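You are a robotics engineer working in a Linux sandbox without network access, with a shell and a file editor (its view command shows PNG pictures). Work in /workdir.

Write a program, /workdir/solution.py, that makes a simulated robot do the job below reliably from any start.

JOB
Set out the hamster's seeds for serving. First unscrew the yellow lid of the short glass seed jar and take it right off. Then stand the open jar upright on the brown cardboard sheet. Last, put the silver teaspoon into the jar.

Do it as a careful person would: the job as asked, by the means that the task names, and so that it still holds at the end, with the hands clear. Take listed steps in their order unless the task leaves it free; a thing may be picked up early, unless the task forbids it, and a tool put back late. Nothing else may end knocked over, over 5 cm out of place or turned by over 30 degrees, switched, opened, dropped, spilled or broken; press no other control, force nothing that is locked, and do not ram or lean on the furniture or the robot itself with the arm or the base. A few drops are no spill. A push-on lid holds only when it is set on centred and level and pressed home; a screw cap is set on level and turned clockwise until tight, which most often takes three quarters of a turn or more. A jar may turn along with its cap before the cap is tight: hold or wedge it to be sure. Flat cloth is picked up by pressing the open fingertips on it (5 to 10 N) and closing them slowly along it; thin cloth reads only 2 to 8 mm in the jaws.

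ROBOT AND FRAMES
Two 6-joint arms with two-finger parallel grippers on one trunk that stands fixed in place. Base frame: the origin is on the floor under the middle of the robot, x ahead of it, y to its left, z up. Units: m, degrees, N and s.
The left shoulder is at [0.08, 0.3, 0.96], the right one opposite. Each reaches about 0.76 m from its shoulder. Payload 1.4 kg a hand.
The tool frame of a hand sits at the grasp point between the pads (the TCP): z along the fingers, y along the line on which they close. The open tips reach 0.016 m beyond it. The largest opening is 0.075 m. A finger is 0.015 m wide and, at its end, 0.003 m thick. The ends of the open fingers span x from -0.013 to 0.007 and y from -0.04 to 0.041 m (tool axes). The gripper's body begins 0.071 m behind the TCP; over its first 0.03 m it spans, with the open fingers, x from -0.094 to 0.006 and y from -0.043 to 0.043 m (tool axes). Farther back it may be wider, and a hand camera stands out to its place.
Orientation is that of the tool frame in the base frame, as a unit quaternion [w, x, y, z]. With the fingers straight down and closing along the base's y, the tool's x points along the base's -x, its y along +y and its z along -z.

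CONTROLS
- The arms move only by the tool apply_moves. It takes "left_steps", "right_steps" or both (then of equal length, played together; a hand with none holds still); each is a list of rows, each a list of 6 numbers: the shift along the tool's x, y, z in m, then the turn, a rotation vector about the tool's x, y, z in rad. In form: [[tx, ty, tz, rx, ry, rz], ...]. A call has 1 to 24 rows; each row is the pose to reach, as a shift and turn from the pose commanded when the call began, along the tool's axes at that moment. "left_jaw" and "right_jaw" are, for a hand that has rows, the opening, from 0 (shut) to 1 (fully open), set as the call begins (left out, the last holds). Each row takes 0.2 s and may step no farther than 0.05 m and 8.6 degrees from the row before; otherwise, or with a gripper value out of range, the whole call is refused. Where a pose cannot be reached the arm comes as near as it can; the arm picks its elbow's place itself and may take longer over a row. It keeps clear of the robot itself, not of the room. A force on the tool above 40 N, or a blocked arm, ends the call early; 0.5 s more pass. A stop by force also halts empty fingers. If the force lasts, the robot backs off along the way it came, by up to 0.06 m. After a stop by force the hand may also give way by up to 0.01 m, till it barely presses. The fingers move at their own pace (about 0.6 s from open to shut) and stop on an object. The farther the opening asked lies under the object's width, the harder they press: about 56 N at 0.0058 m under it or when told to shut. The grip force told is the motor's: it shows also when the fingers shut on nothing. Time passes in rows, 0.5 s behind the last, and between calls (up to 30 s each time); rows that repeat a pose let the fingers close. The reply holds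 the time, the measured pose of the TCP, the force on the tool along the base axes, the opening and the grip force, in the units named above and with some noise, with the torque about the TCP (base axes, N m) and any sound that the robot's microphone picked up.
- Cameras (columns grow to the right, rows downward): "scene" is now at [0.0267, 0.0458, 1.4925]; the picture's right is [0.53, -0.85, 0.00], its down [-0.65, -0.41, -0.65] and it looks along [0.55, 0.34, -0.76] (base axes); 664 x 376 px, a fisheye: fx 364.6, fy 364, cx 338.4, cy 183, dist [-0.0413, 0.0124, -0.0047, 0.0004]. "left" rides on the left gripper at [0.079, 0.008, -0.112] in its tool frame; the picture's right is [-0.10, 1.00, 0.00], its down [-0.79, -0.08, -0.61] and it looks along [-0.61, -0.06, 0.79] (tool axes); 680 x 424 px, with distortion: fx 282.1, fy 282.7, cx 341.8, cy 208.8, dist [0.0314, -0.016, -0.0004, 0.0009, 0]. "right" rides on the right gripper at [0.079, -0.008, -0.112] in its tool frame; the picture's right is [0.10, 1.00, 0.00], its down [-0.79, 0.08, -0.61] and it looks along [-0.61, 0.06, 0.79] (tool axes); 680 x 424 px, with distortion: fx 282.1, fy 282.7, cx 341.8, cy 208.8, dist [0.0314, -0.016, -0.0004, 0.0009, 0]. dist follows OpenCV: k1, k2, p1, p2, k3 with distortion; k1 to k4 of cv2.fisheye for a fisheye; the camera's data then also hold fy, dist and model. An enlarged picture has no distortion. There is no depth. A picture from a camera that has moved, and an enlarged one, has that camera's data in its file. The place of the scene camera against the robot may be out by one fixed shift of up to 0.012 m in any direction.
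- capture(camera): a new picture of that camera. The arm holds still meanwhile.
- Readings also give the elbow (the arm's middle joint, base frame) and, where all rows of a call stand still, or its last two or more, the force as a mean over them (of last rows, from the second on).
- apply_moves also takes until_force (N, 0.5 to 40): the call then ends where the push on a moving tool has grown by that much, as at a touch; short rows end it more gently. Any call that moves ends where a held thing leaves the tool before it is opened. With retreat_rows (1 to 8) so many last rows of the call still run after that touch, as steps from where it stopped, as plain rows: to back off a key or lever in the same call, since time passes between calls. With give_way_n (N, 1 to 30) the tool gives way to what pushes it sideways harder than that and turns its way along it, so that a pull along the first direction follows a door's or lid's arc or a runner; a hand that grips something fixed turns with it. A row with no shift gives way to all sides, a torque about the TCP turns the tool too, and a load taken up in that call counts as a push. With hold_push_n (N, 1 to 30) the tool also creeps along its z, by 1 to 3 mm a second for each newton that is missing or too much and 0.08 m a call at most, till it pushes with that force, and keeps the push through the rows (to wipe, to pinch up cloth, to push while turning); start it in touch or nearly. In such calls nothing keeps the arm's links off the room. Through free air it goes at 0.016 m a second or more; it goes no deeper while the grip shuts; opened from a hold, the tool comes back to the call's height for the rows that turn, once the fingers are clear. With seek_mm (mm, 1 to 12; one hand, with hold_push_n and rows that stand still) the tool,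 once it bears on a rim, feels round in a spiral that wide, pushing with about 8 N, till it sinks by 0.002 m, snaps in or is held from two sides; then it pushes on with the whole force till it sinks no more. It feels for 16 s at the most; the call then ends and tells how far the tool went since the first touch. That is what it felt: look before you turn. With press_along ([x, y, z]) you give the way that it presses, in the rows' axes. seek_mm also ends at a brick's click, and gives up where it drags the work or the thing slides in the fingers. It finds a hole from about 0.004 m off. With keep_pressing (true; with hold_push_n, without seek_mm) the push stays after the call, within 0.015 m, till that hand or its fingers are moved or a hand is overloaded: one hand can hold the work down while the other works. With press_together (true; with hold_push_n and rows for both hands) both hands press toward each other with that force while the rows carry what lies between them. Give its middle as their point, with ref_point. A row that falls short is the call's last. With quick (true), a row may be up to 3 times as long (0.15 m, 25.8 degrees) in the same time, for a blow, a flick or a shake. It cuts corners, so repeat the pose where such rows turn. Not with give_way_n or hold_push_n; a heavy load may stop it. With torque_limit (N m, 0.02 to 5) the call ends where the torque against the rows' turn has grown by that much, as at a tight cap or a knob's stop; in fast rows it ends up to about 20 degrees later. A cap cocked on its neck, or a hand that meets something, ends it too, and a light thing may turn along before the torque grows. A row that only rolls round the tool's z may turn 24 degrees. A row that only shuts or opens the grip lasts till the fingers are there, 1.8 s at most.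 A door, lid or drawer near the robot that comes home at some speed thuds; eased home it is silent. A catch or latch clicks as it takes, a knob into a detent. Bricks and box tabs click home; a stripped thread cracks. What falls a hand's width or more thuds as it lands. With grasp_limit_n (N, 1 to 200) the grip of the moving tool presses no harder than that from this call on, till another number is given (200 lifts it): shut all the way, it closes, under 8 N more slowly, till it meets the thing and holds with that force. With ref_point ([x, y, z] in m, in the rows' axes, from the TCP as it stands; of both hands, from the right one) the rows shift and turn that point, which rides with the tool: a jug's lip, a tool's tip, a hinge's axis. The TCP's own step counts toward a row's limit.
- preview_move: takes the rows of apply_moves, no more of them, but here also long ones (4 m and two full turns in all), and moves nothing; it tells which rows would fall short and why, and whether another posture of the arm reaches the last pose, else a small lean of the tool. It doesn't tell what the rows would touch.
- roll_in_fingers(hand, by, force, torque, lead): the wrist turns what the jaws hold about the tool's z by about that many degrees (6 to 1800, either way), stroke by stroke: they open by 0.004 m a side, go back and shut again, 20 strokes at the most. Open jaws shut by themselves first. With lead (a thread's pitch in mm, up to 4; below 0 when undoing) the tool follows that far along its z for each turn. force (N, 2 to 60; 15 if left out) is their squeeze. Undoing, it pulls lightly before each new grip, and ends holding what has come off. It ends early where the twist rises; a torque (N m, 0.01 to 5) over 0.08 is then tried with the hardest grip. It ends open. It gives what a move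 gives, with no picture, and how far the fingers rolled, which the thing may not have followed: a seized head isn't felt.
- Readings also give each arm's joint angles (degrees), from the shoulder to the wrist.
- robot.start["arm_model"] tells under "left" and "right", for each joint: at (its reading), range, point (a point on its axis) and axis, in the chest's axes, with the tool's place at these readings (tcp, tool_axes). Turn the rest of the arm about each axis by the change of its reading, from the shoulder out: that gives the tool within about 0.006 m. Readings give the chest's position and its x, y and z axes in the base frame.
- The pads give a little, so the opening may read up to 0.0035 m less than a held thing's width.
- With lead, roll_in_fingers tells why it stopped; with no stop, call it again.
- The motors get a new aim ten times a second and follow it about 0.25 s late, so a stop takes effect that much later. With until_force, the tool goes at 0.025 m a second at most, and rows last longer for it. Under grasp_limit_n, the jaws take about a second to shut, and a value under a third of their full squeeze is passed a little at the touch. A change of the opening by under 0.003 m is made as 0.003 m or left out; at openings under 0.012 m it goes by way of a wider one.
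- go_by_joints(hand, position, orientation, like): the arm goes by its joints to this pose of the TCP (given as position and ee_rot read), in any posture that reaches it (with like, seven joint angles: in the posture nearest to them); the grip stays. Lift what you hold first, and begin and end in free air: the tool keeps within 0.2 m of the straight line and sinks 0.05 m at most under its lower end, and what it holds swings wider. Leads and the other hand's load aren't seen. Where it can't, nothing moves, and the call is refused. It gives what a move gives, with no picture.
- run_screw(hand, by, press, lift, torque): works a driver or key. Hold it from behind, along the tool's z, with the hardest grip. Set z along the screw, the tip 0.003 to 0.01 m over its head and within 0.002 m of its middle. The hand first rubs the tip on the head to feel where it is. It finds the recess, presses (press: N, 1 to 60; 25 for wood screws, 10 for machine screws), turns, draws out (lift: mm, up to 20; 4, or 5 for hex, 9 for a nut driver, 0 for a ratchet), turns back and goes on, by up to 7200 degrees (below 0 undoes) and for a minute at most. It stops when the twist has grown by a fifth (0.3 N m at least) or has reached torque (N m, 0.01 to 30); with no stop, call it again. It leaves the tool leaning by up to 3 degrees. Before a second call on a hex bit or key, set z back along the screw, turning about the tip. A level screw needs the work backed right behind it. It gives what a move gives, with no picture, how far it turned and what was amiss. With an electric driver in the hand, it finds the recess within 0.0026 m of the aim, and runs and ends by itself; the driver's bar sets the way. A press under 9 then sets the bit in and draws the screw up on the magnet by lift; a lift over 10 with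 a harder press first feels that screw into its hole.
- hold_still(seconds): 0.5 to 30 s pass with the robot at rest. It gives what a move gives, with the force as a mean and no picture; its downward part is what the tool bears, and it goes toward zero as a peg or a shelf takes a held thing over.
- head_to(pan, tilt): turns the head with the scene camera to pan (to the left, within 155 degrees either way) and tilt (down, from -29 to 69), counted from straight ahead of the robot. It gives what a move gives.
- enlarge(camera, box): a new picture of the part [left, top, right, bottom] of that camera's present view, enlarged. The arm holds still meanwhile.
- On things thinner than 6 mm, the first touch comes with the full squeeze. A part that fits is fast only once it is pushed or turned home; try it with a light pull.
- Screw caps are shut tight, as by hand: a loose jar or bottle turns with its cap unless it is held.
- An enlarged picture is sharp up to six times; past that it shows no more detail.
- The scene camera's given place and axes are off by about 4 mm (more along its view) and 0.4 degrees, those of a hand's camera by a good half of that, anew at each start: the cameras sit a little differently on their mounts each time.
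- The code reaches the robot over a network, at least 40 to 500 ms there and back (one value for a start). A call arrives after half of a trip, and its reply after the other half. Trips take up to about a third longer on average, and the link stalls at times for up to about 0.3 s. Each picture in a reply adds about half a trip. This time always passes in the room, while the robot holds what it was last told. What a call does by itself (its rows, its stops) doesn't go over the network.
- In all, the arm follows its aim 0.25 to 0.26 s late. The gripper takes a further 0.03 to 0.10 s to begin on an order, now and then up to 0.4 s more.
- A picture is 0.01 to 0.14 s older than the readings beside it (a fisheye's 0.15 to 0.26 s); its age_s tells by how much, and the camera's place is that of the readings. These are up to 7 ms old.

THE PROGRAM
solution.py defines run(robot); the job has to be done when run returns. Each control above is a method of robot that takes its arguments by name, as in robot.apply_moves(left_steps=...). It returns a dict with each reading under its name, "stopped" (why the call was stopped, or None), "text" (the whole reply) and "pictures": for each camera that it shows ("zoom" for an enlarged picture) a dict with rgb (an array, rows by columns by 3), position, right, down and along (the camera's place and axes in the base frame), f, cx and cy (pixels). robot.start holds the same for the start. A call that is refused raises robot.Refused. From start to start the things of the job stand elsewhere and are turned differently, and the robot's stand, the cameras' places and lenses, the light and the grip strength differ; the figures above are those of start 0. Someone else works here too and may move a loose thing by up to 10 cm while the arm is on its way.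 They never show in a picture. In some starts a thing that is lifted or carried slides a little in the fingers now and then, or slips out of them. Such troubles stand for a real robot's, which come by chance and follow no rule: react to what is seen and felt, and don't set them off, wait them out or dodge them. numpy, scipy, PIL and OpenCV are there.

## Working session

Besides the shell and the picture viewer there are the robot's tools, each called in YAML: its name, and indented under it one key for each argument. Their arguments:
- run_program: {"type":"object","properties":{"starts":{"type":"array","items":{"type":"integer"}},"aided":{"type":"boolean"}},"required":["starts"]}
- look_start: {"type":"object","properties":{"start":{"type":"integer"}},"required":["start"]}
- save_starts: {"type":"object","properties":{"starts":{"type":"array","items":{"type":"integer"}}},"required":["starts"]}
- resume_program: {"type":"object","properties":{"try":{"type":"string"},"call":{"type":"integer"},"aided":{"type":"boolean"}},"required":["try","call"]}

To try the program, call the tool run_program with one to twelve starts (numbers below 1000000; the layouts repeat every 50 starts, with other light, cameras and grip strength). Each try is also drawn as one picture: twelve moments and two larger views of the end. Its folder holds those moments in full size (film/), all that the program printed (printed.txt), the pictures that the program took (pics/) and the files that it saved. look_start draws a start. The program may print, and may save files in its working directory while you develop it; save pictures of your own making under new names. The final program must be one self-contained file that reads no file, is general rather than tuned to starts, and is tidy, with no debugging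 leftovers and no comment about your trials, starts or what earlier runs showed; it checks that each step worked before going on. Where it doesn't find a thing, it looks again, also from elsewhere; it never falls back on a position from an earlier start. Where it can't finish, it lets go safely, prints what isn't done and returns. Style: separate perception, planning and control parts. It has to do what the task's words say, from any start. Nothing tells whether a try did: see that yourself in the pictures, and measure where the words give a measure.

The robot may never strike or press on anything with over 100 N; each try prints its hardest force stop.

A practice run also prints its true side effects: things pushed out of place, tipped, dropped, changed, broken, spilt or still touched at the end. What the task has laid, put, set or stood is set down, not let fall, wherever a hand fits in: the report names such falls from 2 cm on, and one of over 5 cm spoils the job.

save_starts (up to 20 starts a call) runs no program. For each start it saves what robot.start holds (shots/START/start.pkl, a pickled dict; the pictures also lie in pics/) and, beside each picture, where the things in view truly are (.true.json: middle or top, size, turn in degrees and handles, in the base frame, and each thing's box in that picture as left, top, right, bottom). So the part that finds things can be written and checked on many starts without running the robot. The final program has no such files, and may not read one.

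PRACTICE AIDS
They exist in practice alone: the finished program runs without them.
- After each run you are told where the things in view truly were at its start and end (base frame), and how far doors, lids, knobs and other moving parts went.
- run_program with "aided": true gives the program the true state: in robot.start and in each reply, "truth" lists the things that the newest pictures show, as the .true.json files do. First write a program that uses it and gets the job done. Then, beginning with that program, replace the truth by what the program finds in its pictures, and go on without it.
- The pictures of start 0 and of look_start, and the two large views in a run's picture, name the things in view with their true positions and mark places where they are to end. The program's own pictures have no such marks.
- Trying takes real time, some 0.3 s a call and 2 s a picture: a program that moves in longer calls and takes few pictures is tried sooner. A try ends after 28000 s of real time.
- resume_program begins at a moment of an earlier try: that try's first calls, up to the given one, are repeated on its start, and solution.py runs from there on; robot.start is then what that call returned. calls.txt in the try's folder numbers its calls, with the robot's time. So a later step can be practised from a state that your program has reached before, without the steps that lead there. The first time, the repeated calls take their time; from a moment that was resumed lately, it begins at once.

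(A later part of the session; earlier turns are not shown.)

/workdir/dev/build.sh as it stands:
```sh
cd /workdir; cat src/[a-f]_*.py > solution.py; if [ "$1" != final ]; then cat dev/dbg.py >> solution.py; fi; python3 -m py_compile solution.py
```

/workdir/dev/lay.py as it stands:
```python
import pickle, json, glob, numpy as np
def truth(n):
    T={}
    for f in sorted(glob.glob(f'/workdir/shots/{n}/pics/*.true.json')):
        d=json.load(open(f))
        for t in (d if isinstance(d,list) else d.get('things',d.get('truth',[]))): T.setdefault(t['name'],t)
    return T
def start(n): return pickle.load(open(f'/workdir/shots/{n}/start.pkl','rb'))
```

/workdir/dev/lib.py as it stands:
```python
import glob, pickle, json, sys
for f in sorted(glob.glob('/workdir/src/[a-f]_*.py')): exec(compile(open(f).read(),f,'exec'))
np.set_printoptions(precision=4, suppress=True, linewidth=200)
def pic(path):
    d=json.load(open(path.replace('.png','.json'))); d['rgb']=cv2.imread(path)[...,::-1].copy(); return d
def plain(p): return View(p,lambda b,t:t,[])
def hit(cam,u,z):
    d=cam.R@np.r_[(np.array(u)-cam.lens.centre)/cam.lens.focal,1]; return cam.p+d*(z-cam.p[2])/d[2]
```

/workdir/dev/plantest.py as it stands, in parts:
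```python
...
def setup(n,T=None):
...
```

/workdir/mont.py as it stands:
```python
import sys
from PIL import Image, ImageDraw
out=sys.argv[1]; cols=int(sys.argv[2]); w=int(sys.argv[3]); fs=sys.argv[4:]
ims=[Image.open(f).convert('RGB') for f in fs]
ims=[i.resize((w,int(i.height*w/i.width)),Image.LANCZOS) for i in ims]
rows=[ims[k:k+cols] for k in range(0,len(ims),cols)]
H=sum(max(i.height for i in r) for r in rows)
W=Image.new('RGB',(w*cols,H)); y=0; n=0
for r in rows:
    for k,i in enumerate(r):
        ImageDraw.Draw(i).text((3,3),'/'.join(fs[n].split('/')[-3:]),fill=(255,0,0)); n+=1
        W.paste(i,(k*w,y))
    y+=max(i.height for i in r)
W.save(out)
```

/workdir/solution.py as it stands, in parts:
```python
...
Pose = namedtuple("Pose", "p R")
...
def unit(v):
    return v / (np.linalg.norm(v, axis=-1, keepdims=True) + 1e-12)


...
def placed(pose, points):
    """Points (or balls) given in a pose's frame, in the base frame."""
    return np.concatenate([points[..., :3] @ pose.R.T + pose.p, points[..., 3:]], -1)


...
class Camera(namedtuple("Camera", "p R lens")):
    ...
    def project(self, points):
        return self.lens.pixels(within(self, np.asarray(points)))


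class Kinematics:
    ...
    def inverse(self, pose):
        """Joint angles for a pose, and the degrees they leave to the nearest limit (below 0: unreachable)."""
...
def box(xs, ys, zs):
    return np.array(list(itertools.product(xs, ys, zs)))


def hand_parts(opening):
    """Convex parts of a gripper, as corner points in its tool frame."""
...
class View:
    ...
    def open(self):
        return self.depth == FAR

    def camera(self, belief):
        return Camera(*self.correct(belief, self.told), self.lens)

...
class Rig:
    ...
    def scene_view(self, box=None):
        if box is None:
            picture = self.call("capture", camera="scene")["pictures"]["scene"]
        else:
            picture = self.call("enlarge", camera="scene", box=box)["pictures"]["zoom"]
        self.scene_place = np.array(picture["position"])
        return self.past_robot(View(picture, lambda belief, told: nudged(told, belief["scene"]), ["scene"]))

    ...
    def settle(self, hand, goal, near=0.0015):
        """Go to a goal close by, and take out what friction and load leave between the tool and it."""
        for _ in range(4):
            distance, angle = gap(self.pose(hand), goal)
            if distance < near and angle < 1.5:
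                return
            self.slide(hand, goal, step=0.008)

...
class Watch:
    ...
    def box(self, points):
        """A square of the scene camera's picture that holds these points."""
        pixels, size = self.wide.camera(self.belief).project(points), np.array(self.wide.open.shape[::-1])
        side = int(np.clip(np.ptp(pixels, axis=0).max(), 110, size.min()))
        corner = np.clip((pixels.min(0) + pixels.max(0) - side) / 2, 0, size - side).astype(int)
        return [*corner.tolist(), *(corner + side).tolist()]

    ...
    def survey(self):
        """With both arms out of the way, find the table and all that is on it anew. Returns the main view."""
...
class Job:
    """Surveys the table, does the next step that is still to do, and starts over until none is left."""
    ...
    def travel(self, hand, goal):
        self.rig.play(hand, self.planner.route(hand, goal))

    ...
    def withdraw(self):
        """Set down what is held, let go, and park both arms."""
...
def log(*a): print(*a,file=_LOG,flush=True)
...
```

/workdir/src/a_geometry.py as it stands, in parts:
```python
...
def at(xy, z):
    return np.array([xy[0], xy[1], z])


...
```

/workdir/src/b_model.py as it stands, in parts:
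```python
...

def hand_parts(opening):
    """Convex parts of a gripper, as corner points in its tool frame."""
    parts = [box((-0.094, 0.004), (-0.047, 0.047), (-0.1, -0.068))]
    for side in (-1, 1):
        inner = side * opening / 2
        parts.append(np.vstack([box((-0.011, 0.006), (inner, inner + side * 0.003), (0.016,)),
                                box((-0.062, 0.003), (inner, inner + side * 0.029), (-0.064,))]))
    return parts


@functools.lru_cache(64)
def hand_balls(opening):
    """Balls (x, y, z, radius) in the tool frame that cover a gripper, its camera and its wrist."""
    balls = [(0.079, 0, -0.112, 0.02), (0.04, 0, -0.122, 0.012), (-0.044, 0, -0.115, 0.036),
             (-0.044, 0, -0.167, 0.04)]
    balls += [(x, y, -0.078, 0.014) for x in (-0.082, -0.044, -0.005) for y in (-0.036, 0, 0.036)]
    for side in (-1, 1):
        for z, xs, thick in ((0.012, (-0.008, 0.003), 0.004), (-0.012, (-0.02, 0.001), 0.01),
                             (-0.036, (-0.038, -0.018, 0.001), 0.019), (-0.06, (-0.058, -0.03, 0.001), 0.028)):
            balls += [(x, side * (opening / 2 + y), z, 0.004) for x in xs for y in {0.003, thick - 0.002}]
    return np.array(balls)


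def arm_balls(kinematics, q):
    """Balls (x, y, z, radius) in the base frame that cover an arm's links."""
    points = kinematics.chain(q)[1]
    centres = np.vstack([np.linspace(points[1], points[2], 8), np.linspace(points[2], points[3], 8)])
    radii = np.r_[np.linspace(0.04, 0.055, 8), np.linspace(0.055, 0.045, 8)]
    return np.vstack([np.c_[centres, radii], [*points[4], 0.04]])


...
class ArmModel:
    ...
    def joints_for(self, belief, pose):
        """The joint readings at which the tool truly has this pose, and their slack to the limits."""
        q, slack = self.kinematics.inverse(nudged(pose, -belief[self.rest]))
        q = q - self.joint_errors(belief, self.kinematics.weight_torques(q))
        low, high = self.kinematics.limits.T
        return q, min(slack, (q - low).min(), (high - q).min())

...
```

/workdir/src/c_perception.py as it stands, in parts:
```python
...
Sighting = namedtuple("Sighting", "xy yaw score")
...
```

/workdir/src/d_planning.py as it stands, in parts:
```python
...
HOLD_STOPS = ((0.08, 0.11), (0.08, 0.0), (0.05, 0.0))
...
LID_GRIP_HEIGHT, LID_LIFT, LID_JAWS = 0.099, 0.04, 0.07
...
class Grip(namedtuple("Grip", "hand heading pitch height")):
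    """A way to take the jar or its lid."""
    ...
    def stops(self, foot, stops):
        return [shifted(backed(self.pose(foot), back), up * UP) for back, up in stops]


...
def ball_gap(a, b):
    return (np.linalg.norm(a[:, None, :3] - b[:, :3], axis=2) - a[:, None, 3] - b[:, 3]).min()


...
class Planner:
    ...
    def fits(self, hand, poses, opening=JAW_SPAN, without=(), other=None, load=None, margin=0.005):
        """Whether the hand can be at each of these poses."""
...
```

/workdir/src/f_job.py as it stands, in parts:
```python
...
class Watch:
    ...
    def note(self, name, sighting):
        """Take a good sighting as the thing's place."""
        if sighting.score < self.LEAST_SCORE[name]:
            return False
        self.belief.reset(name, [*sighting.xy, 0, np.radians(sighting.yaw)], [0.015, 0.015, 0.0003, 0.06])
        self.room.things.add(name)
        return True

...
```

```bash
cd /workdir && sed -n '13,$p' runs/011_start5/log.txt | cut -c1-150
```

```text
== approach ('right', 80, 6, np.float64(0.026))
 #9 15s R=24 p[461 -186 889] d[-3 -0 -7] h80 F[-1 0 1] T-0.08 w74.9 jar[473 -101 799]y-133t0 lid[473 -101 844]y-133t0  
 #10 16s R=1 p[461 -186 889] d[-3 -0 -7] h80 F[-2 1 2] T-0.06 w74.9 jar[473 -101 799]y-133t0 lid[473 -101 844]y-133t0  
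look#11 right s2.8 jar0.93 jar[486 -100] err[13 1] 
 #12 18s R=7 p[473 -179 784] d[4 0 5] h80 F[-3 0 3] T0.01 w74.9 jar[473 -101 799]y-133t0 lid[473 -101 844]y-133t0  
look#13 right s1.2 jar0.86 jar[485 -99] err[12 2] 
 #14 20s R=3 p[475 -149 779] d[1 -0 5] h80 F[1 -1 3] T0.05 w74.9 jar[473 -101 799]y-133t0 lid[473 -101 844]y-133t0  
look#15 right s1.6 jar0.77 jar[487 -98] err[14 3] 
 #16 22s R=6 p[487 -99 774] d[0 -1 6] h80 F[-1 -2 3] T0.05 w74.9 jar[473 -101 799]y-133t0 lid[473 -101 844]y-133t0  
 #17 24s R=2 p[486 -100 774] d[0 -1 6] h80 F[1 1 0] T-0.05 w74.9 jar[473 -101 799]y-133t0 lid[473 -101 844]y-133t0  
 #18 25s R=2 R_jaw=0.0 gl=200.0 p[486 -100 774] d[0 -1 6] h80 F[0 0 2] T-0.04 w64.8 jar[473 -101 799]y-133t0 lid[472 -101 844]y-133t0  
== approach ('left', np.float64(-65.0), 30, np.float64(0.099))
 #19 30s L=21 p[435 8 927] d[-4 3 -10] h-65 F[2 0 2] T0.01 w74.9 jar[473 -101 799]y-133t0 lid[472 -101 844]y-133t0  
look#20 left s1.7 jar0.73 table1.00 jar[483 -97] err[10 4] 
 #21 32s L=5 p[452 -30 890] d[8 3 -1] h-65 F[-3 3 1] T-0.05 w74.9 jar[473 -101 799]y-133t0 lid[472 -101 844]y-133t0  
look#22 left s0.6 jar0.68 table0.75 jar[482 -97] err[9 4] 
 #23 34s L=3 p[463 -57 871] d[7 3 -2] h-65 F[-3 3 1] T-0.01 w74.9 jar[473 -101 799]y-133t0 lid[472 -101 844]y-133t0  
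look#24 left s1.5 jar0.78 table0.76 jar[480 -97] err[7 4] 
 #25 35s L=2 p[460 -56 870] d[6 3 -1] h-65 F[3 -1 -1] T-0.01 w74.9 jar[473 -101 799]y-133t0 lid[472 -101 844]y-133t0  
 #26 36s L=2 p[461 -54 868] d[6 3 -1] h-65 F[2 -2 -1] T0.02 w74.9 jar[473 -101 799]y-133t0 lid[472 -101 844]y-133t0  
 #27 37s L=2 p[461 -55 869] d[6 3 -1] h-65 F[3 -3 -1] T0.03 w74.9 jar[473 -101 799]y-133t0 lid[472 -101 844]y-133t0  
 #28 38s L=2 p[461 -54 870] d[6 3 -1] h-65 F[3 -3 -2] T0.09 w74.9 jar[473 -101 799]y-133t0 lid[472 -101 844]y-133t0  
 #29 40s L=6 p[479 -95 851] d[6 3 -2] h-65 F[-3 3 0] T-0.02 w74.9 jar[473 -101 799]y-133t0 lid[472 -101 844]y-133t0  
 #30 41s L=2 p[479 -95 847] d[6 3 -2] h-65 F[-4 2 1] T-0.01 w74.9 jar[473 -101 799]y-133t0 lid[472 -101 844]y-133t0  
== unscrew
 #31 44s L=11 p[482 -97 849] d[6 3 -6] h-110 F[3 -2 1] T0.06 w74.9 jar[472 -101 799]y-133t0 lid[472 -101 844]y-133t0  
 #32 45s L=2 p[482 -96 846] d[6 3 -6] h-110 F[1 -1 1] T0.04 w74.9 jar[472 -101 799]y-133t0 lid[472 -101 844]y-133t0  
 #33 47s L=2 L_jaw=0.0 gl=200.0 p[482 -95 846] d[6 3 -6] h-110 F[-8 2 1] T0.07 w54.4 jar[473 -101 799]y-133t0 lid[472 -101 844]y-133t0  
 #34 52s L=20 p[473 -93 845] d[4 4 -1] h-21 F[-3 5 -1] T-0.32 w54.4 jar[464 -95 799]y-131t1 lid[465 -96 845]y-44t1  
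 #35 53s L=5 p[471 -92 847] d[4 3 -1] h-21 F[3 -2 -8] T-0.03 w54.4 jar[462 -95 800]y-130t2 lid[463 -95 846]y-44t2  
 #36 55s L=4 p[472 -92 845] d[4 4 -1] h-21 F[0 0 0] T-0.13 w54.4 jar[464 -95 799]y-131t1 lid[464 -96 845]y-44t1  
 #37 56s L=2 L_jaw=0.93 gl=200.0 p[474 -90 845] d[4 4 -1] h-21 F[-1 3 1] T-0.31 w70.2 jar[464 -100 799]y-131t1 lid[465 -100 845]y-44t1  
 #38 61s L=20 p[481 -97 852] d[6 3 -6] h-110 F[-2 0 1] T0.02 w70.2 jar[465 -100 799]y-131t1 lid[465 -100 845]y-45t1  
 #39 62s L=2 p[482 -95 848] d[6 3 -6] h-110 F[-6 1 0] T0.01 w70.2 jar[465 -100 799]y-131t1 lid[465 -100 845]y-45t1  
 #40 64s L=2 L_jaw=0.0 gl=200.0 p[479 -93 847] d[6 3 -6] h-110 F[-7 3 1] T0.03 w55.1 jar[468 -101 799]y-132t1 lid[468 -101 845]y-45t1  
 #41 68s L=20 p[475 -98 847] d[4 4 -1] h-21 F[-4 6 1] T-0.4 w55.1 jar[470 -103 799]y-132t0 lid[470 -103 846]y43t0  
 #42 70s L=5 p[474 -99 848] d[4 4 -1] h-21 F[0 2 -5] T-0.28 w55.1 jar[469 -103 799]y-132t0 lid[469 -103 846]y43t0  
 #43 71s L=4 p[474 -99 846] d[4 4 -1] h-21 F[-1 3 6] T-0.52 w55.1 jar[470 -103 799]y-132t1 lid[469 -103 846]y43t1  
 #44 73s L=2 L_jaw=0.93 gl=200.0 p[477 -96 846] d[4 4 -1] h-21 F[1 2 1] T-0.36 w69.8 jar[470 -107 799]y-132t0 lid[470 -107 846]y43t0  
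 #45 78s L=20 p[484 -94 845] d[6 3 -6] h-108 F[1 0 0] T0.09 w69.8 jar[470 -106 799]y-132t0 lid[470 -106 846]y43t0  
 #46 78s L=2 p[481 -93 845] d[6 3 -6] h-110 F[-8 2 1] T0.04 w69.8 jar[470 -106 799]y-132t0 lid[470 -106 846]y43t0  
 #47 80s L=2 L_jaw=0.0 gl=200.0 p[482 -93 846] d[6 3 -6] h-110 F[-2 1 0] T-0.01 w54.4 jar[470 -106 799]y-132t0 lid[470 -106 846]y43t0  
 #48 84s L=20 p[470 -96 846] d[4 3 -1] h-21 F[-4 4 -1] T-0.14 w54.4 jar[469 -102 799]y-132t0 lid[469 -102 847]y132t0  
 #49 86s L=5 p[469 -94 848] d[4 3 -1] h-20 F[1 0 -7] T-0.05 w54.4 jar[467 -100 800]y-132t1 lid[468 -100 847]y133t1  
 #50 87s L=4 p[470 -95 845] d[4 3 -1] h-20 F[-1 2 2] T-0.13 w54.4 jar[469 -101 799]y-132t0 lid[469 -100 847]y133t0  
 #51 89s L=2 L_jaw=0.93 gl=200.0 p[472 -91 846] d[4 4 -1] h-20 F[-1 2 3] T-0.19 w70.2 jar[470 -104 799]y-132t0 lid[470 -104 847]y132t0  
 #52 93s L=20 p[485 -96 852] d[6 3 -6] h-109 F[-10 4 0] T0.05 w70.2 jar[470 -104 799]y-132t0 lid[470 -104 847]y132t0  
 #53 94s L=2 p[483 -94 849] d[6 3 -6] h-110 F[-1 1 1] T0.03 w70.2 jar[470 -104 799]y-132t0 lid[470 -104 847]y132t0  
 #54 95s L=2 p[480 -93 844] d[6 3 -6] h-110 F[-14 6 1] T0.04 w70.2 jar[470 -104 799]y-132t0 lid[470 -104 847]y132t0  
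 #55 96s L=2 p[483 -97 846] d[6 3 -6] h-110 F[9 -4 0] T0.02 w70.2 jar[470 -104 799]y-132t0 lid[470 -104 847]y132t0  
 #56 98s L=2 p[479 -92 838] d[6 3 -6] h-110 F[5 -2 0] T-0.06 w70.2 jar[470 -104 799]y-132t0 lid[470 -104 847]y132t0  
 #57 99s L=2 L_jaw=0.0 gl=200.0 p[480 -92 838] d[6 3 -6] h-110 F[6 -3 0] T-0.02 w55.1 jar[469 -103 799]y-132t0 lid[469 -103 847]y133t0  
 #58 103s L=20 p[474 -96 848] d[4 4 -1] h-21 F[-3 6 1] T-0.09 w54.7 jar[468 -103 799]y-132t0 lid[472 -101 860]y-138t0  
 #59 105s L=5 p[472 -95 857] d[4 3 -1] h-21 F[0 1 -4] T-0.08 w54.7 jar[469 -103 799]y-132t0 lid[469 -100 868]y-138t2  
 #60 107s L=5 p[479 -95 887] d[4 4 -1] h-19 F[0 1 -3] T-0.01 w54.7 jar[469 -103 799]y-132t0 lid[475 -101 897]y-137t1  
look#61 scene s0.2 sheet0.44 table0.53 table0.64 jar[480 -97] err[11 6] {'sheet': False, 'table': True}
-> glance False
== lay_down
 #62 113s L=20 p[589 -68 805] d[5 5 -5] h-64 F[-7 4 1] T-0.06 w54.7 jar[469 -103 799]y-132t0 lid[586 -80 816]y179t15  
 #63 115s L=5 p[593 -68 794] d[5 5 -5] h-64 F[-5 2 1] T0.03 w54.7 jar[469 -103 799]y-132t0 lid[589 -81 805]y179t15  
 #64 117s L=5 p[588 -68 777] d[5 5 -5] h-65 F[-3 1 1] T0.02 w54.7 jar[469 -103 799]y-132t0 lid[585 -80 788]y179t16  
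 #65 118s L=3 p[587 -66 762] d[5 5 -5] h-65 F[-7 3 2] T0.03 w54.7 jar[469 -103 799]y-132t0 lid[583 -80 773]y179t16  
 #66 119s L=3 p[590 -68 761] d[4 5 -5] h-65 F[-2 1 2] T-0.01 w54.7 jar[469 -103 799]y-132t0 lid[586 -81 772]y179t15  
 #67 120s L=3 p[589 -68 760] d[4 5 -5] h-65 F[3 -1 6] T0.16 w54.7 jar[469 -102 799]y-132t0 lid[586 -81 772]y178t15  
 #68 122s L=3 p[589 -69 760] d[4 5 -5] h-65 F[-9 6 5] T-0.09 w54.7 jar[469 -102 799]y-132t0 lid[587 -81 772]y178t15  
-> lower True
== release
 #69 124s L=2 L_jaw=1.0 gl=200.0 p[588 -69 762] d[4 5 -5] h-65 F[2 -1 0] T0.04 w74.9 jar[469 -102 799]y-132t0 lid[583 -81 757]y178t0  
 #70 125s L=6 p[570 -34 772] d[5 5 -4] h-65 F[6 -4 -3] T0.05 w74.9 jar[469 -102 799]y-132t0 lid[583 -81 757]y178t0  
note lid [592 -71] y44 score 1.00 err[9 10] y178
== release
 #71 127s R=2 R_jaw=1.0 gl=200.0 p[480 -98 772] d[-3 1 4] h81 F[0 -1 2] T0.1 w74.9 jar[469 -103 799]y-132t0 lid[583 -81 757]y178t0  
 #72 129s R=8 p[473 -172 778] d[2 2 4] h80 F[0 2 -3] T-0.07 w74.9 jar[469 -103 799]y-132t0 lid[583 -81 757]y178t0  
== withdraw
 #73 134s L=24 p[289 417 946] d[3 6 1] h-2 F[5 2 0] T-0.01 w74.9 jar[469 -103 799]y-132t0 lid[583 -81 757]y178t0  
 #74 135s L=2 p[269 421 951] d[3 7 1] h0 F[2 0 1] T-0.01 w74.9 jar[469 -103 799]y-132t0 lid[583 -81 757]y178t0  
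 #75 141s R=24 p[271 -403 950] d[15 -0 -6] h0 F[3 0 -1] T-0.04 w74.9 jar[469 -103 799]y-132t0  
 #76 142s R=1 p[271 -403 950] d[15 -0 -6] h0 F[0 1 -2] T0.02 w74.9 jar[469 -103 799]y-132t0  
== survey
note jar [478 -98] y0 score 0.82 err[9 5] y-132
note sheet [546 177] y18 score 0.93 err[10 4] y19
look#78 scene s0.5 sheet1.00 jar0.67 table1.00 table1.00 jar[479 -98] err[10 5] 
look#79 scene s2.4 jar0.62 table1.00 table1.00 jar[477 -97] err[8 6] 
note lid [594 -76] y0 score 0.89 err[11 5] y178
note spoon [550 30] y10 score 0.80 err[8 4] y8
note spoon [551 31] y8 score 0.95 err[9 5] y8
== move_jar
== approach ('left', np.float64(-43.609), 35, np.float64(0.055))
 #81 150s L=22 p[390 -14 875] d[5 3 1] h-44 F[0 1 2] T-0.04 w74.9 jar[469 -103 799]y-132t0  
look#82 left s1.4 jar0.70 table0.75 jar[477 -98] err[8 5] 
 #83 152s L=4 p[423 -48 847] d[7 4 1] h-44 F[-3 3 2] T-0.01 w74.9 jar[469 -103 799]y-132t0  
look#84 left s0.3 jar0.62 table0.72 jar[477 -98] err[8 5] 
 #85 154s L=3 p[444 -70 829] d[7 5 -0] h-44 F[-2 3 1] T-0.06 w74.9 jar[469 -103 799]y-132t0  
look#86 left s0.9 jar1.00 table0.70 jar[477 -99] err[8 4] 
 #87 155s L=2 p[443 -69 828] d[6 4 0] h-44 F[2 -2 -1] T-0.01 w74.9 jar[469 -103 799]y-132t0  
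 #88 156s L=2 p[445 -70 830] d[6 4 0] h-44 F[1 -2 -2] T0.03 w74.9 jar[469 -103 799]y-132t0  
 #89 157s L=2 p[445 -68 830] d[6 4 0] h-44 F[2 -3 -2] T-0.02 w74.9 jar[469 -103 799]y-132t0  
 #90 159s L=6 p[476 -99 807] d[6 4 -1] h-44 F[-3 3 1] T-0.04 w74.9 jar[469 -103 799]y-132t0  
 #91 160s L=2 p[475 -97 803] d[6 4 -1] h-44 F[-2 1 3] T-0.03 w74.9 jar[469 -103 799]y-132t0  
 #92 162s L=2 L_jaw=0.0 gl=40.0 p[475 -96 802] d[6 4 -1] h-43 F[-3 2 2] T-0.04 w65.2 jar[468 -104 799]y-132t0  
look#93 scene s0.1 sheet0.35 table0.44 table1.00 jar[477 -99] err[9 5] {'sheet': False, 'table': True}
-> glance False
 #94 165s L=6 p[467 -91 820] d[6 4 -1] h-44 F[-2 2 -4] T0.08 w65.2 jar[461 -97 815]y-132t4  
 #95 166s L=4 p[474 -94 836] d[6 4 -1] h-43 F[-2 1 -3] T-0.04 w65.2 jar[466 -102 831]y-132t1  
 #96 172s L=24 p[529 133 832] d[4 5 1] h-19 F[2 -1 -4] T0.07 w65.2 jar[525 125 829]y-107t2  
 #97 174s L=5 p[537 170 831] d[4 6 1] h-14 F[3 -2 -4] T-0.01 w65.2 jar[533 162 827]y-103t3  
look#98 scene s0.2 sheet0.68 table0.94 table1.00 jar[477 -99] err[-56 -261] 
-> glance False
look#99 left s3.5 sheet1.00 table0.76 jar[474 -97] err[-59 -259] 
 #100 177s L=4 p[534 178 813] d[2 2 -0] h-15 F[0 -1 0] T-0.04 w65.2 jar[531 173 811]y-103t1  
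 #101 178s L=2 p[536 179 813] d[2 2 -0] h-14 F[-4 1 -1] T-0.05 w65.2 jar[533 174 811]y-103t1  
 #102 179s L=3 p[540 178 811] d[2 2 -0] h-15 F[-4 1 0] T-0.02 w65.2 jar[537 174 809]y-103t0  
 #103 180s L=3 p[539 179 807] d[2 2 -0] h-14 F[0 0 0] T-0.02 w65.2 jar[537 174 805]y-103t0  
 #104 182s L=3 p[539 178 805] d[2 2 -0] h-15 F[1 0 1] T0.03 w65.2 jar[537 175 803]y-103t0  
 #105 183s L=3 p[540 179 805] d[2 2 -0] h-14 F[0 1 2] T0.04 w65.2 jar[538 174 803]y-103t0  
 #106 184s L=3 p[540 178 804] d[2 2 -0] h-14 F[-1 1 2] T0.03 w65.2 jar[539 174 803]y-103t1  
-> lower True
== release
 #107 186s L=2 L_jaw=1.0 gl=200.0 p[540 178 804] d[2 2 -0] h-14 F[0 1 0] T0.01 w74.9 jar[539 174 803]y-103t0  
 #108 188s L=8 p[487 192 851] d[2 2 1] h-14 F[3 -1 -2] T-0.01 w74.9 jar[539 174 803]y-103t0  
note jar [544 176] y0 score 1.00 err[5 2] y-103
== withdraw
 #109 193s L=19 p[270 425 952] d[3 5 -1] h-0 F[1 0 -2] T0.07 w74.9 jar[539 174 803]y-103t0  
== survey
note jar [546 178] y0 score 0.82 err[7 4] y-103
note sheet [540 177] y18 score 0.53 err[4 4] y19
look#111 scene s0.5 sheet0.92 jar0.63 table1.00 table1.00 jar[544 179] err[5 5] 
look#112 scene s1.9 sheet0.92 jar0.52 jar[543 179] err[4 5] 
note lid [590 -76] y0 score 0.95 err[7 5] y178
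note spoon [546 32] y10 score 0.82 err[4 6] y8
note spoon [546 32] y8 score 0.95 err[4 6] y8
== serve_spoon
== take_spoon ('left', np.float64(-0.045), 0, 70, False)
 #115 197s L=2 L_jaw=1.0 gl=200.0 p[271 425 952] d[3 5 -1] h-0 F[2 -1 -2] T0.05 w74.9 spoon[542 26 757]y8t0  
 #116 203s L=24 p[509 30 863] d[6 1 -3] h8 F[-6 3 0] T0.03 w74.9 spoon[542 26 757]y8t0  
 #117 204s L=1 p[509 30 863] d[6 1 -3] h8 F[-5 2 -1] T0.08 w74.9 spoon[542 26 757]y8t0  
look#118 left s1.7 sheet0.73 jar0.80 table1.00 jar[544 179] err[5 5] 
note spoon [548 32] y6 score 0.63 err[6 6] y8
 #119 205s L=2 L_jaw=0.53 gl=200.0 p[511 28 863] d[7 0 -3] h8 F[-5 2 -1] T0.02 w40.0 spoon[542 26 757]y8t0  
 #120 207s L=5 p[500 29 788] d[6 1 -3] h6 F[-5 4 1] T0.07 w40.0 spoon[542 26 757]y8t0  
 #121 208s L=2 p[498 28 786] d[6 1 -3] h6 F[3 -2 0] T0.0 w40.0 spoon[542 26 757]y8t0  
 #122 210s L=5 p[496 26 775] d[6 1 -3] h6 F[0 2 1] T-0.05 w40.0 spoon[542 26 757]y8t0  
 #123 211s L=4 p[498 26 765] d[6 1 -3] h6 F[-1 0 2] T-0.02 w40.0 spoon[542 26 757]y8t0  
 #124 212s L=3 p[497 26 763] d[6 1 -3] h6 F[1 -1 3] T0.05 w40.0 spoon[542 26 757]y8t0  
 #125 214s L=3 p[497 27 763] d[6 1 -3] h6 F[-4 2 3] T0.05 w40.0 spoon[542 26 757]y8t0  
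 #126 215s L=3 p[497 26 763] d[6 1 -3] h6 F[-6 4 6] T-0.04 w40.0 spoon[542 26 757]y8t0  
-> lower True
 #127 216s L=2 L_jaw=0.0 gl=200.0 p[499 24 763] d[6 1 -3] h6 F[-2 2 5] T0.0 w7.6 spoon[542 27 757]y6t11  
 #128 218s L=6 p[495 26 785] d[6 0 -3] h6 F[0 -1 -2] T-0.02 w7.6 spoon[538 29 777]y6t12  
== aim_spoon
 #129 224s L=24 p[484 103 993] d[6 2 -8] h66 F[5 0 2] T-0.04 w7.6 jar[539 174 803]y-103t0 spoon[497 108 952]y41t57  
 #130 227s L=12 p[541 185 997] d[2 0 -10] h96 F[0 -1 2] T-0.03 w7.6 jar[539 174 803]y-103t0 spoon[536 169 953]y-108t92  
 #131 228s L=2 p[543 185 995] d[2 0 -10] h96 F[-6 -4 -1] T0.01 w7.6 jar[539 174 803]y-103t0 spoon[536 169 950]y-144t92  
look#132 scene s1.7 sheet0.90 jar0.53 jar[544 179] err[5 5] 
-> sight_spoon_aloft (array([360, 320]), np.float64(0.583950933802029))
 #133 231s L=5 p[544 186 967] d[3 1 -9] h96 F[-1 0 2] T0.0 w7.6 jar[539 174 803]y-103t0 spoon[537 171 922]y-174t90  
 #134 235s L=17 p[543 186 889] d[2 1 -9] h96 F[-1 0 2] T0.02 w7.6 jar[539 174 803]y-103t0 spoon[537 171 844]y166t90  
 #135 236s L=3 p[544 185 882] d[2 1 -9] h96 F[0 0 0] T-0.04 w7.6 jar[539 174 803]y-103t0 spoon[538 172 837]y166t90  
 #136 237s L=3 p[544 186 877] d[2 1 -9] h96 F[-5 -2 2] T0.03 w7.6 jar[539 174 803]y-103t0 spoon[538 172 833]y169t90  
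-> lower False
== release
 #137 239s L=2 L_jaw=0.47 gl=200.0 p[544 186 878] d[2 1 -9] h96 F[0 0 1] T0.03 w35.6 jar[539 174 803]y-103t0 spoon[542 169 831]y145t85  
 #138 241s L=6 p[538 242 898] d[1 1 -10] h96 F[-5 -4 1] T0.03 w35.6 jar[539 174 803]y-103t0 spoon[542 167 830]y132t83  
 #139 246s L=24 p[294 406 941] d[5 7 -3] h7 F[5 1 1] T0.07 w35.6 jar[539 174 803]y-103t0 spoon[540 167 830]y121t82  
 #140 248s L=3 p[271 421 946] d[5 7 -2] h0 F[3 0 1] T0.03 w35.6 jar[539 174 803]y-103t0 spoon[540 167 830]y121t82  
-> handle_over_jar 0.98305196
== withdraw
== survey
note jar [546 178] y0 score 0.80 err[7 4] y-103
note sheet [540 177] y18 score 0.53 err[4 4] y19
look#143 scene s0.4 sheet0.88 jar0.53 table1.00 table1.00 jar[544 179] err[5 5] 
look#144 scene s1.7 sheet0.89 jar0.43 jar[544 179] err[5 5] {'jar': False, 'sheet': True}
note lid [590 -76] y0 score 0.95 err[7 5] y178
note spoon [652 210] y305 score 0.42 err[112 43] y121
```

View /workdir/runs/011_start5/film.png

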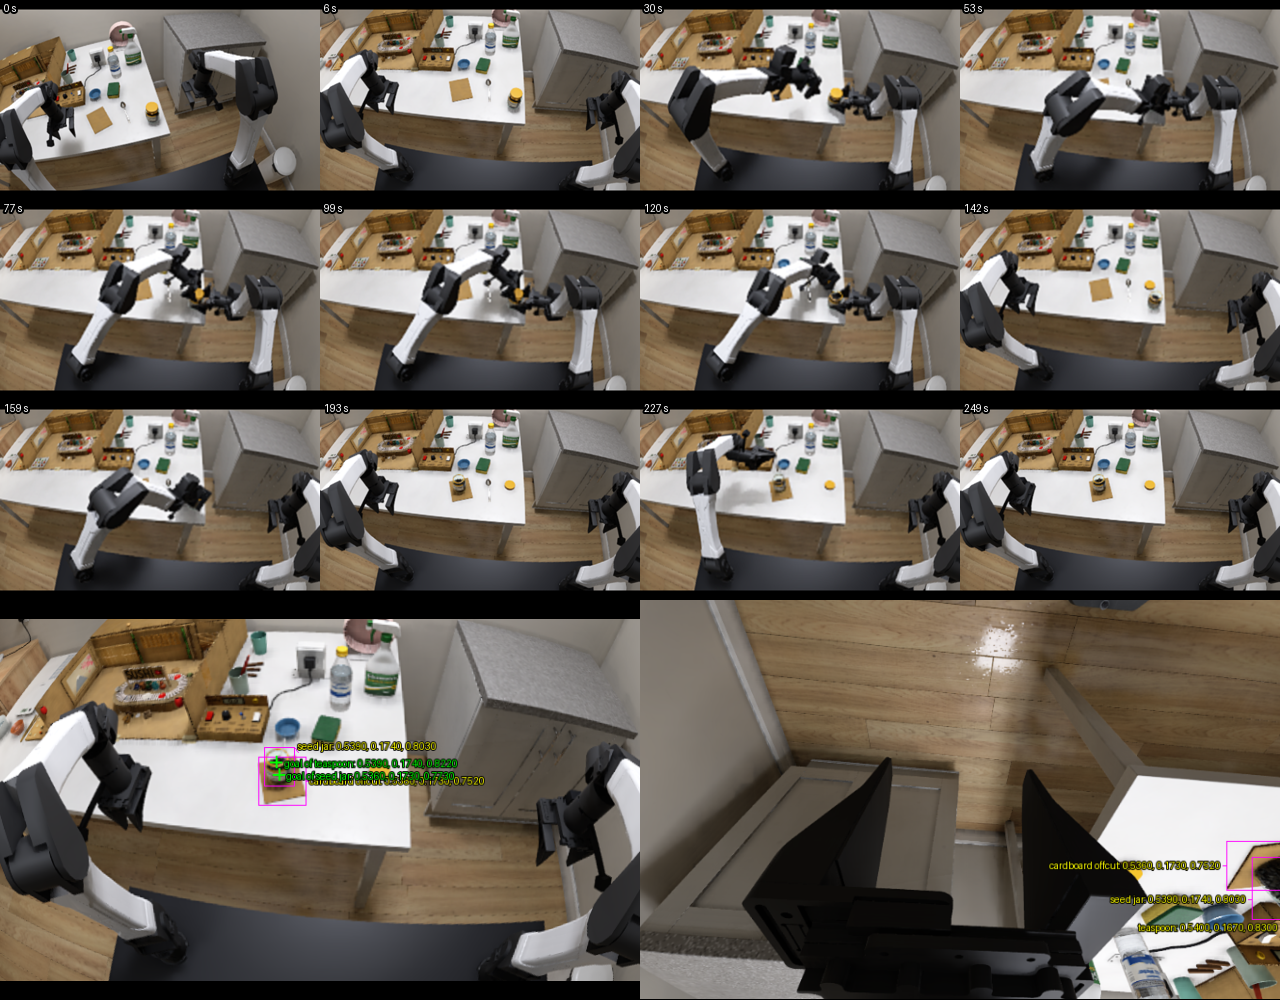

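```bash
cd /workdir && cat > dev/e6.py <<'E'

def run(robot):
    j=Job(robot); rig=j.rig; b=j.belief
    j.withdraw(); j.watch.survey()
    out=[]
    eye=rig.scene_place
    P=np.array([.40,-.05,1.02]); ray=unit(P-eye)
    K=rig.arms['right'].kinematics
    for tag,ax in(('y',1),('x',0)):
      for sg in(1,-1):
        best=None
        for a in range(0,360,10):
            u=unit(np.cross(ray,[0,1,0])); v=np.cross(ray,u); z=np.cos(np.radians(a))*u+np.sin(np.radians(a))*v
            R=np.zeros((3,3)); R[:,2]=z; R[:,ax]=sg*ray
            if ax==1: R[:,0]=np.cross(R[:,1],z)
            else: R[:,1]=np.cross(z,R[:,0])
            pose=Pose(P+.06*z,R); s=K.inverse(pose)[1]
            if best is None or s>best[0]: best=s,pose
        log(tag,sg,best[0])
        if best[0]<3: continue
        try:
            j.travel('right',best[1]); rig.settle('right',best[1],.003)
        except Trouble as e: log(e); continue
        v=rig.scene_view(j.watch.box(np.array([P+[0,.13,0],P-[0,.13,0]])))
        cam=v.camera(b); pose=rig.pose('right')
        im=np.clip(v.rgb**.5*230,0,255).astype(np.uint8).copy()
        for part in hand_parts(.075): cv2.polylines(im,[cv2.convexHull(cam.project(placed(pose,part)).astype(np.int32))],True,(0,255,0),1)
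        cv2.imwrite(f'h_{tag}{sg}.png',im[...,::-1]); out.append((tag,sg,tuple(pose),cam.p,cam.R,cam.lens.focal,cam.lens.centre))
    import pickle; pickle.dump(out,open('h.pkl','wb'))
E
sh dev/build.sh; cat dev/e6.py >> solution.py
```

```text
(no output)
```

run_program:
  starts: [5]
  aided: true

```text
start 5: the program ran to its end; ended at 30 s after 15 calls; force stops 0; side effects: none; picture: runs/012_start5/film.png
truly, at the start (base frame, m): seed jar middle [0.473, -0.101, 0.799], turned -133.0 degrees; cardboard offcut middle [0.536, 0.173, 0.752], turned 19.0 degrees; teaspoon middle [0.542, 0.026, 0.757], turned 8.0 degrees; seed jar lid middle [0.473, -0.101, 0.844], turned -133.0 degrees; direction lever middle [0.704, 0.311, 0.814], turned to -24.0 degrees (shut -24.0, open 24.0); lantern switch middle [0.712, 0.27, 0.798], turned to -11.0 degrees (shut -11.0, open 11.0); speed dial middle [0.712, 0.363, 0.802], turned to 0.0 degrees (shut -120.0, open 120.0); water dish middle [0.7, 0.18, 0.765], turned -90.0 degrees; belt switch middle [0.712, 0.418, 0.798], turned to -11.0 degrees (shut -11.0, open 11.0); lap reset button middle [0.764, 0.284, 0.814], slid to -0.0 (shut 0.0, open 0.002); sponge middle [0.7, 0.07, 0.766]
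truly, at the end (base frame, m): seed jar middle [0.473, -0.101, 0.799], turned -133.0 degrees; cardboard offcut middle [0.536, 0.173, 0.752], turned 19.0 degrees; teaspoon middle [0.542, 0.026, 0.757], turned 8.0 degrees; seed jar lid middle [0.473, -0.101, 0.844], turned -133.0 degrees; sponge middle [0.7, 0.07, 0.766]
truly, parts that move: direction lever turns from -24 (shut) to 24 (open) degrees: -24 at the start, -24 to -24 on the way, -24 at the end; lantern switch turns from -11 (shut) to 11 (open) degrees: -11 at the start, -11 to -11 on the way, -11 at the end; speed dial turns from -120 (shut) to 120 (open) degrees: 0 at the start, 0 to 0 on the way, 0 at the end; belt switch turns from -11 (shut) to 11 (open) degrees: -11 at the start, -11 to -11 on the way, -11 at the end; lap reset button slides from 0 (shut) to 2 (open) mm: -0 at the start, -0 to -0 on the way, -0 at the end
```

```bash
cd /workdir/runs/012_start5 && tail -12 log.txt | cut -c1-120; ls h_*; python3 ../../mont.py /tmp/m.png 2 640 h_*.png
```

```text
look#6 scene s0.8 sheet1.00 jar1.00 table1.00 table1.00 jar[479 -103] err[6 -2] 
look#7 scene s1.5 jar0.98 table1.00 table1.00 jar[478 -104] err[5 -3] 
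note spoon [550 24] y5 score 0.80 err[8 -2] y8
note spoon [548 23] y9 score 0.95 err[6 -3] y8
y 1 -3.388678573006743
y -1 29.131501210184865
 #9 15s R=24 p[411 8 1022] d[-1 -0 -9] h81 F[-1 0 3] T-0.04 w74.9 jar[473 -101 799]y-133t0 lid[473 -101 844]y-133t0  
x 1 27.82110732519493
 #11 20s R=20 p[410 8 1023] d[-1 -0 -10] h77 F[3 2 -2] T-0.02 w74.9 jar[473 -101 799]y-133t0 lid[473 -101 844]y-133t0  
x -1 20.139438849159774
 #13 26s R=24 p[384 8 946] d[-2 -1 -8] h41 F[-7 0 -1] T-0.01 w74.9 jar[473 -101 799]y-133t0 lid[473 -101 844]y-133t0  
 #14 30s R=15 p[378 3 997] d[-1 -0 -8] h-55 F[-4 0 1] T-0.02 w74.9 jar[473 -101 799]y-133t0 lid[473 -101 844]y-133t0  
h_x-1.png
h_x1.png
h_y-1.png
```

View /tmp/m.png

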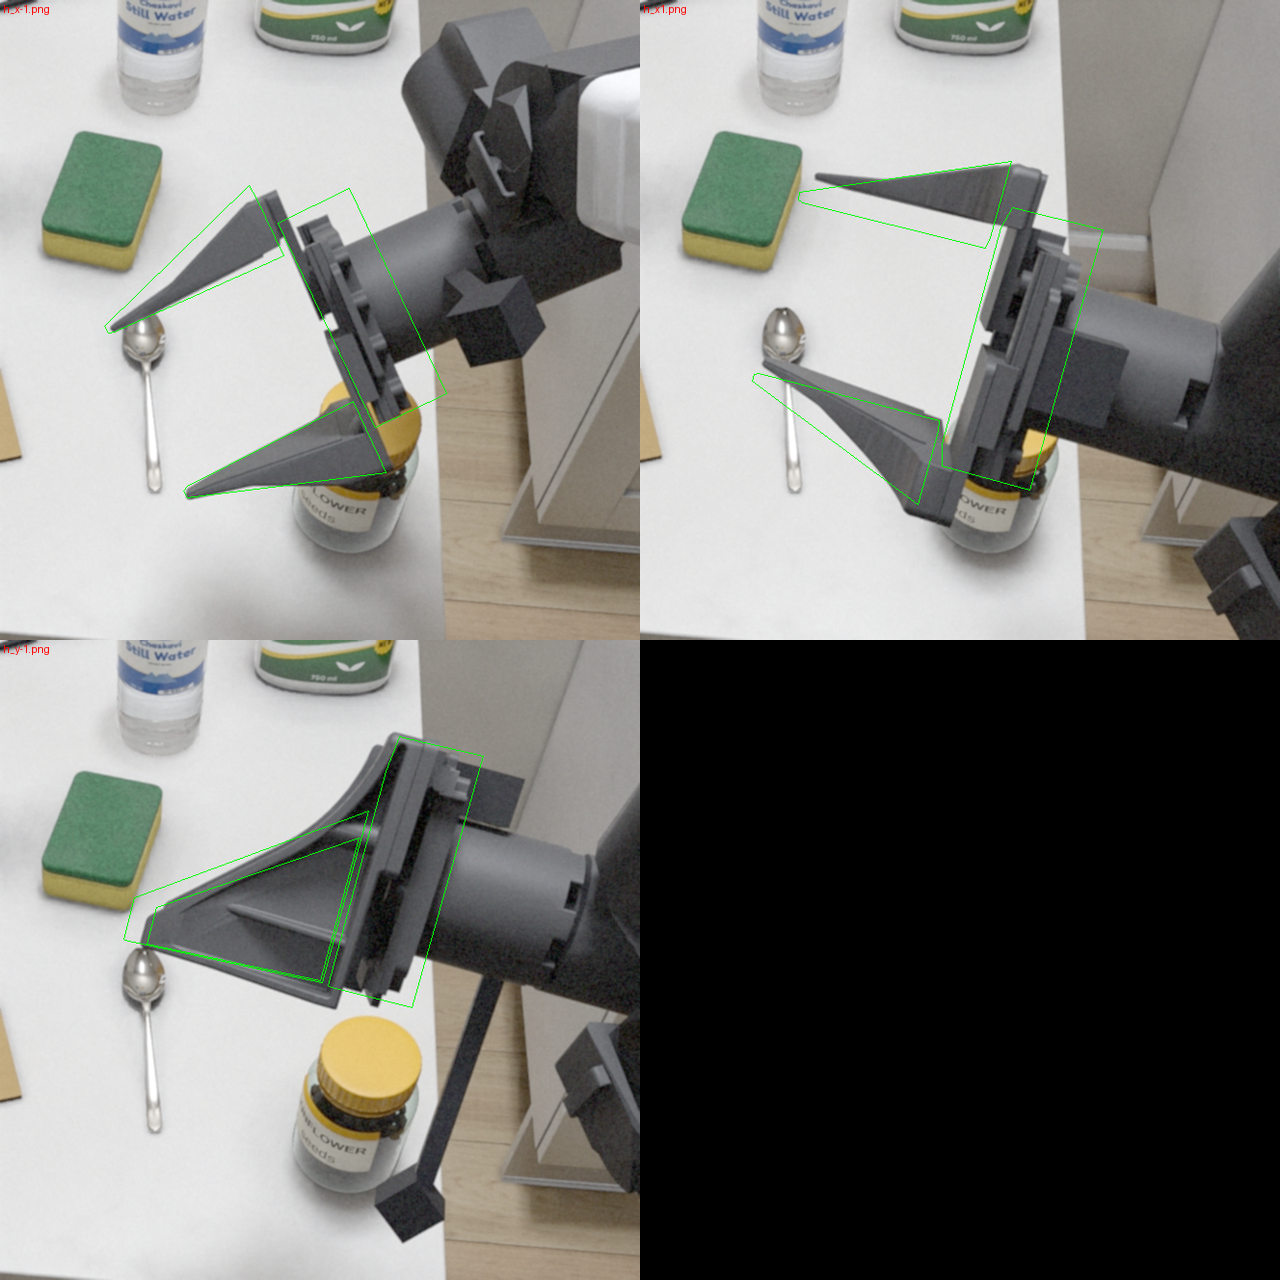

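```bash
cd /workdir && python3 - <<'E'
s=open('src/b_model.py').read()
a=s.index("def hand_parts"); b=s.index("def arm_balls")
s=s[:a]+'''def hand_parts(opening):
    """Convex parts of a gripper, as corner points in its tool frame."""
    parts = [box((-0.094, 0.004), (-0.047, 0.047), (-0.1, -0.068))]
    for side in (-1, 1):
        sections = [box((top, 0.006), side * (opening / 2 + np.array([0, thick])), [z]) for z, top, thick in
                    ((0.016, -0.011, 0.003), (-0.042, -0.054, 0.02), (-0.062, -0.094, 0.027), (-0.072, -0.094, 0.027))]
        parts += [np.vstack(sections[:2]), np.vstack(sections[1:])]
    return parts


@functools.lru_cache(64)
def hand_balls(opening):
    """Balls (x, y, z, radius) in the tool frame that cover a gripper, its camera and its wrist."""
    balls = [(0.079, 0, -0.112, 0.02), (0.04, 0, -0.122, 0.012), (-0.044, 0, -0.115, 0.036),
             (-0.044, 0, -0.167, 0.04)]
    balls += [(x, y, -0.082, 0.014) for x in (-0.082, -0.044, -0.005) for y in (-0.034, 0, 0.034)]
    for side in (-1, 1):
        for z, xs, thick in ((0.012, (-0.008, 0.003), 0.004), (-0.012, (-0.025, 0.002), 0.009),
                             (-0.036, (-0.046, -0.022, 0.002), 0.016), (-0.05, (-0.066, 0.002), 0.021),
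                             (-0.065, (-0.09, -0.068, -0.044, -0.02, 0.002), 0.025)):
            balls += [(x, side * (opening / 2 + y), z, 0.004) for x in xs for y in {0.003, thick - 0.001}]
    return np.array(balls)


'''+s[b:]
open('src/b_model.py','w').write(s)
E
cat > /tmp/o5.py <<'E'
exec(open('/workdir/dev/plantest.py').read().split("if __name__")[0])
for n,xy in((5,(.48,-.09)),(2,(.53,-.135)),(13,(.5,-.185)),(14,(.42,-.135))):
  j=setup(n); b=j.belief; p=j.planner; foot=at(xy,.75); j.room.things.clear(); j.watch.note('jar',Sighting(foot[:2],0,1)); print('==',xy)
  for hp in(6,0,-5):
    ok=[hh for hh in range(40,101,4) if p.fits('right',[Grip('right',hh,hp,.026).pose(foot),*Grip('right',hh,hp,.026).stops(foot,HOLD_STOPS)],without={'jar'},margin=.009)]
    print('hold pitch',hp,ok)
    if not ok: continue
    hold=Grip('right',ok[-1],hp,.026).pose(foot); holder=p.balls('right',j.rig.arms['right'].joints_for(b,hold)[0],hold,.066)
    for pitch in (22,30,38):
      row=[]
      for hd in range(-120,21,10):
        pose=Grip('left',hd,pitch,LID_GRIP_HEIGHT).pose(foot); q,s=j.rig.arms['left'].joints_for(b,pose)
        row.append(f"{hd}:{ball_gap(p.balls('left',q,pose,.07),holder)*1000:.0f}/{q[2]:.0f}" if s>3 else '')
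      print('  ',pitch,*row)
E
python3 /tmp/o5.py
```

```text
== (0.48, -0.09)
hold pitch 6 [68, 72, 76, 80, 84, 88]
   22  -110:15/49 -100:19/74 -90:22/87 -80:17/96 -70:13/103 -60:12/107 -50:12/109 -40:14/110 -30:8/108 -20:6/105 -10:5/99 0:-2/92 10:-6/80 20:-11/62
   30  -110:14/41 -100:19/66 -90:23/80 -80:17/89 -70:13/96 -60:11/100 -50:11/102 -40:14/103 -30:8/101 -20:7/98 -10:3/92 0:0/84 10:-4/73 20:-4/54
   38  -110:15/31 -100:20/57 -90:23/71 -80:18/81 -70:13/87 -60:10/91 -50:10/93 -40:13/94 -30:9/92 -20:8/89 -10:5/84 0:0/76 10:0/64 20:3/45
hold pitch 0 []
hold pitch -5 []
== (0.53, -0.135)
hold pitch 6 [60, 64, 68, 72, 76, 80]
   22   -100:24/32 -90:18/58 -80:14/71 -70:12/79 -60:12/84 -50:14/87 -40:9/88 -30:6/86 -20:6/82 -10:-1/75 0:-4/65 10:-10/47 
   30    -90:18/46 -80:14/61 -70:11/70 -60:11/76 -50:14/78 -40:9/79 -30:6/77 -20:4/73 -10:0/66 0:-4/54 10:-5/28 
   38     -80:14/46 -70:10/57 -60:10/63 -50:13/66 -40:10/67 -30:7/65 -20:6/60 -10:1/52 0:-1/36  
hold pitch 0 []
hold pitch -5 []
== (0.5, -0.185)
hold pitch 6 [60, 64, 68, 72]
   22   -100:19/36 -90:15/58 -80:12/69 -70:11/76 -60:13/80 -50:10/82 -40:6/81 -30:7/78 -20:1/73 -10:-1/63 0:-9/48  
   30    -90:14/44 -80:11/58 -70:11/66 -60:13/71 -50:10/73 -40:7/72 -30:6/69 -20:1/62 -10:-4/52 0:-6/29  
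   38     -80:11/41 -70:10/52 -60:12/57 -50:10/59 -40:7/59 -30:7/55 -20:2/47 -10:-2/31   
hold pitch 0 []
hold pitch -5 []
== (0.42, -0.135)
hold pitch 6 [76]
   22 -120:15/44 -110:20/73 -100:21/88 -90:16/97 -80:13/104 -70:11/109 -60:12/111 -50:12/112 -40:7/111 -30:6/108 -20:3/104 -10:-2/97 0:-7/87 10:-11/71 20:-12/41
   30 -120:15/38 -110:20/66 -100:22/80 -90:16/90 -80:12/97 -70:11/102 -60:12/105 -50:13/105 -40:8/104 -30:7/102 -20:1/97 -10:-1/90 0:-5/80 10:-4/64 20:-7/35
   38 -120:16/30 -110:21/58 -100:22/72 -90:17/82 -80:12/89 -70:10/93 -60:11/96 -50:13/97 -40:8/96 -30:8/93 -20:4/88 -10:-1/81 0:-0/71 10:2/56 20:-3/25
hold pitch 0 []
hold pitch -5 []
```

```bash
cd /workdir/runs/011_start5 && python3 ../../mont.py /tmp/m.png 3 520 v079_scene.jpg v112_scene.jpg v132_scene.jpg v144_scene.jpg v118_left.jpg v099_left.jpg
```

```text
(no output)
```

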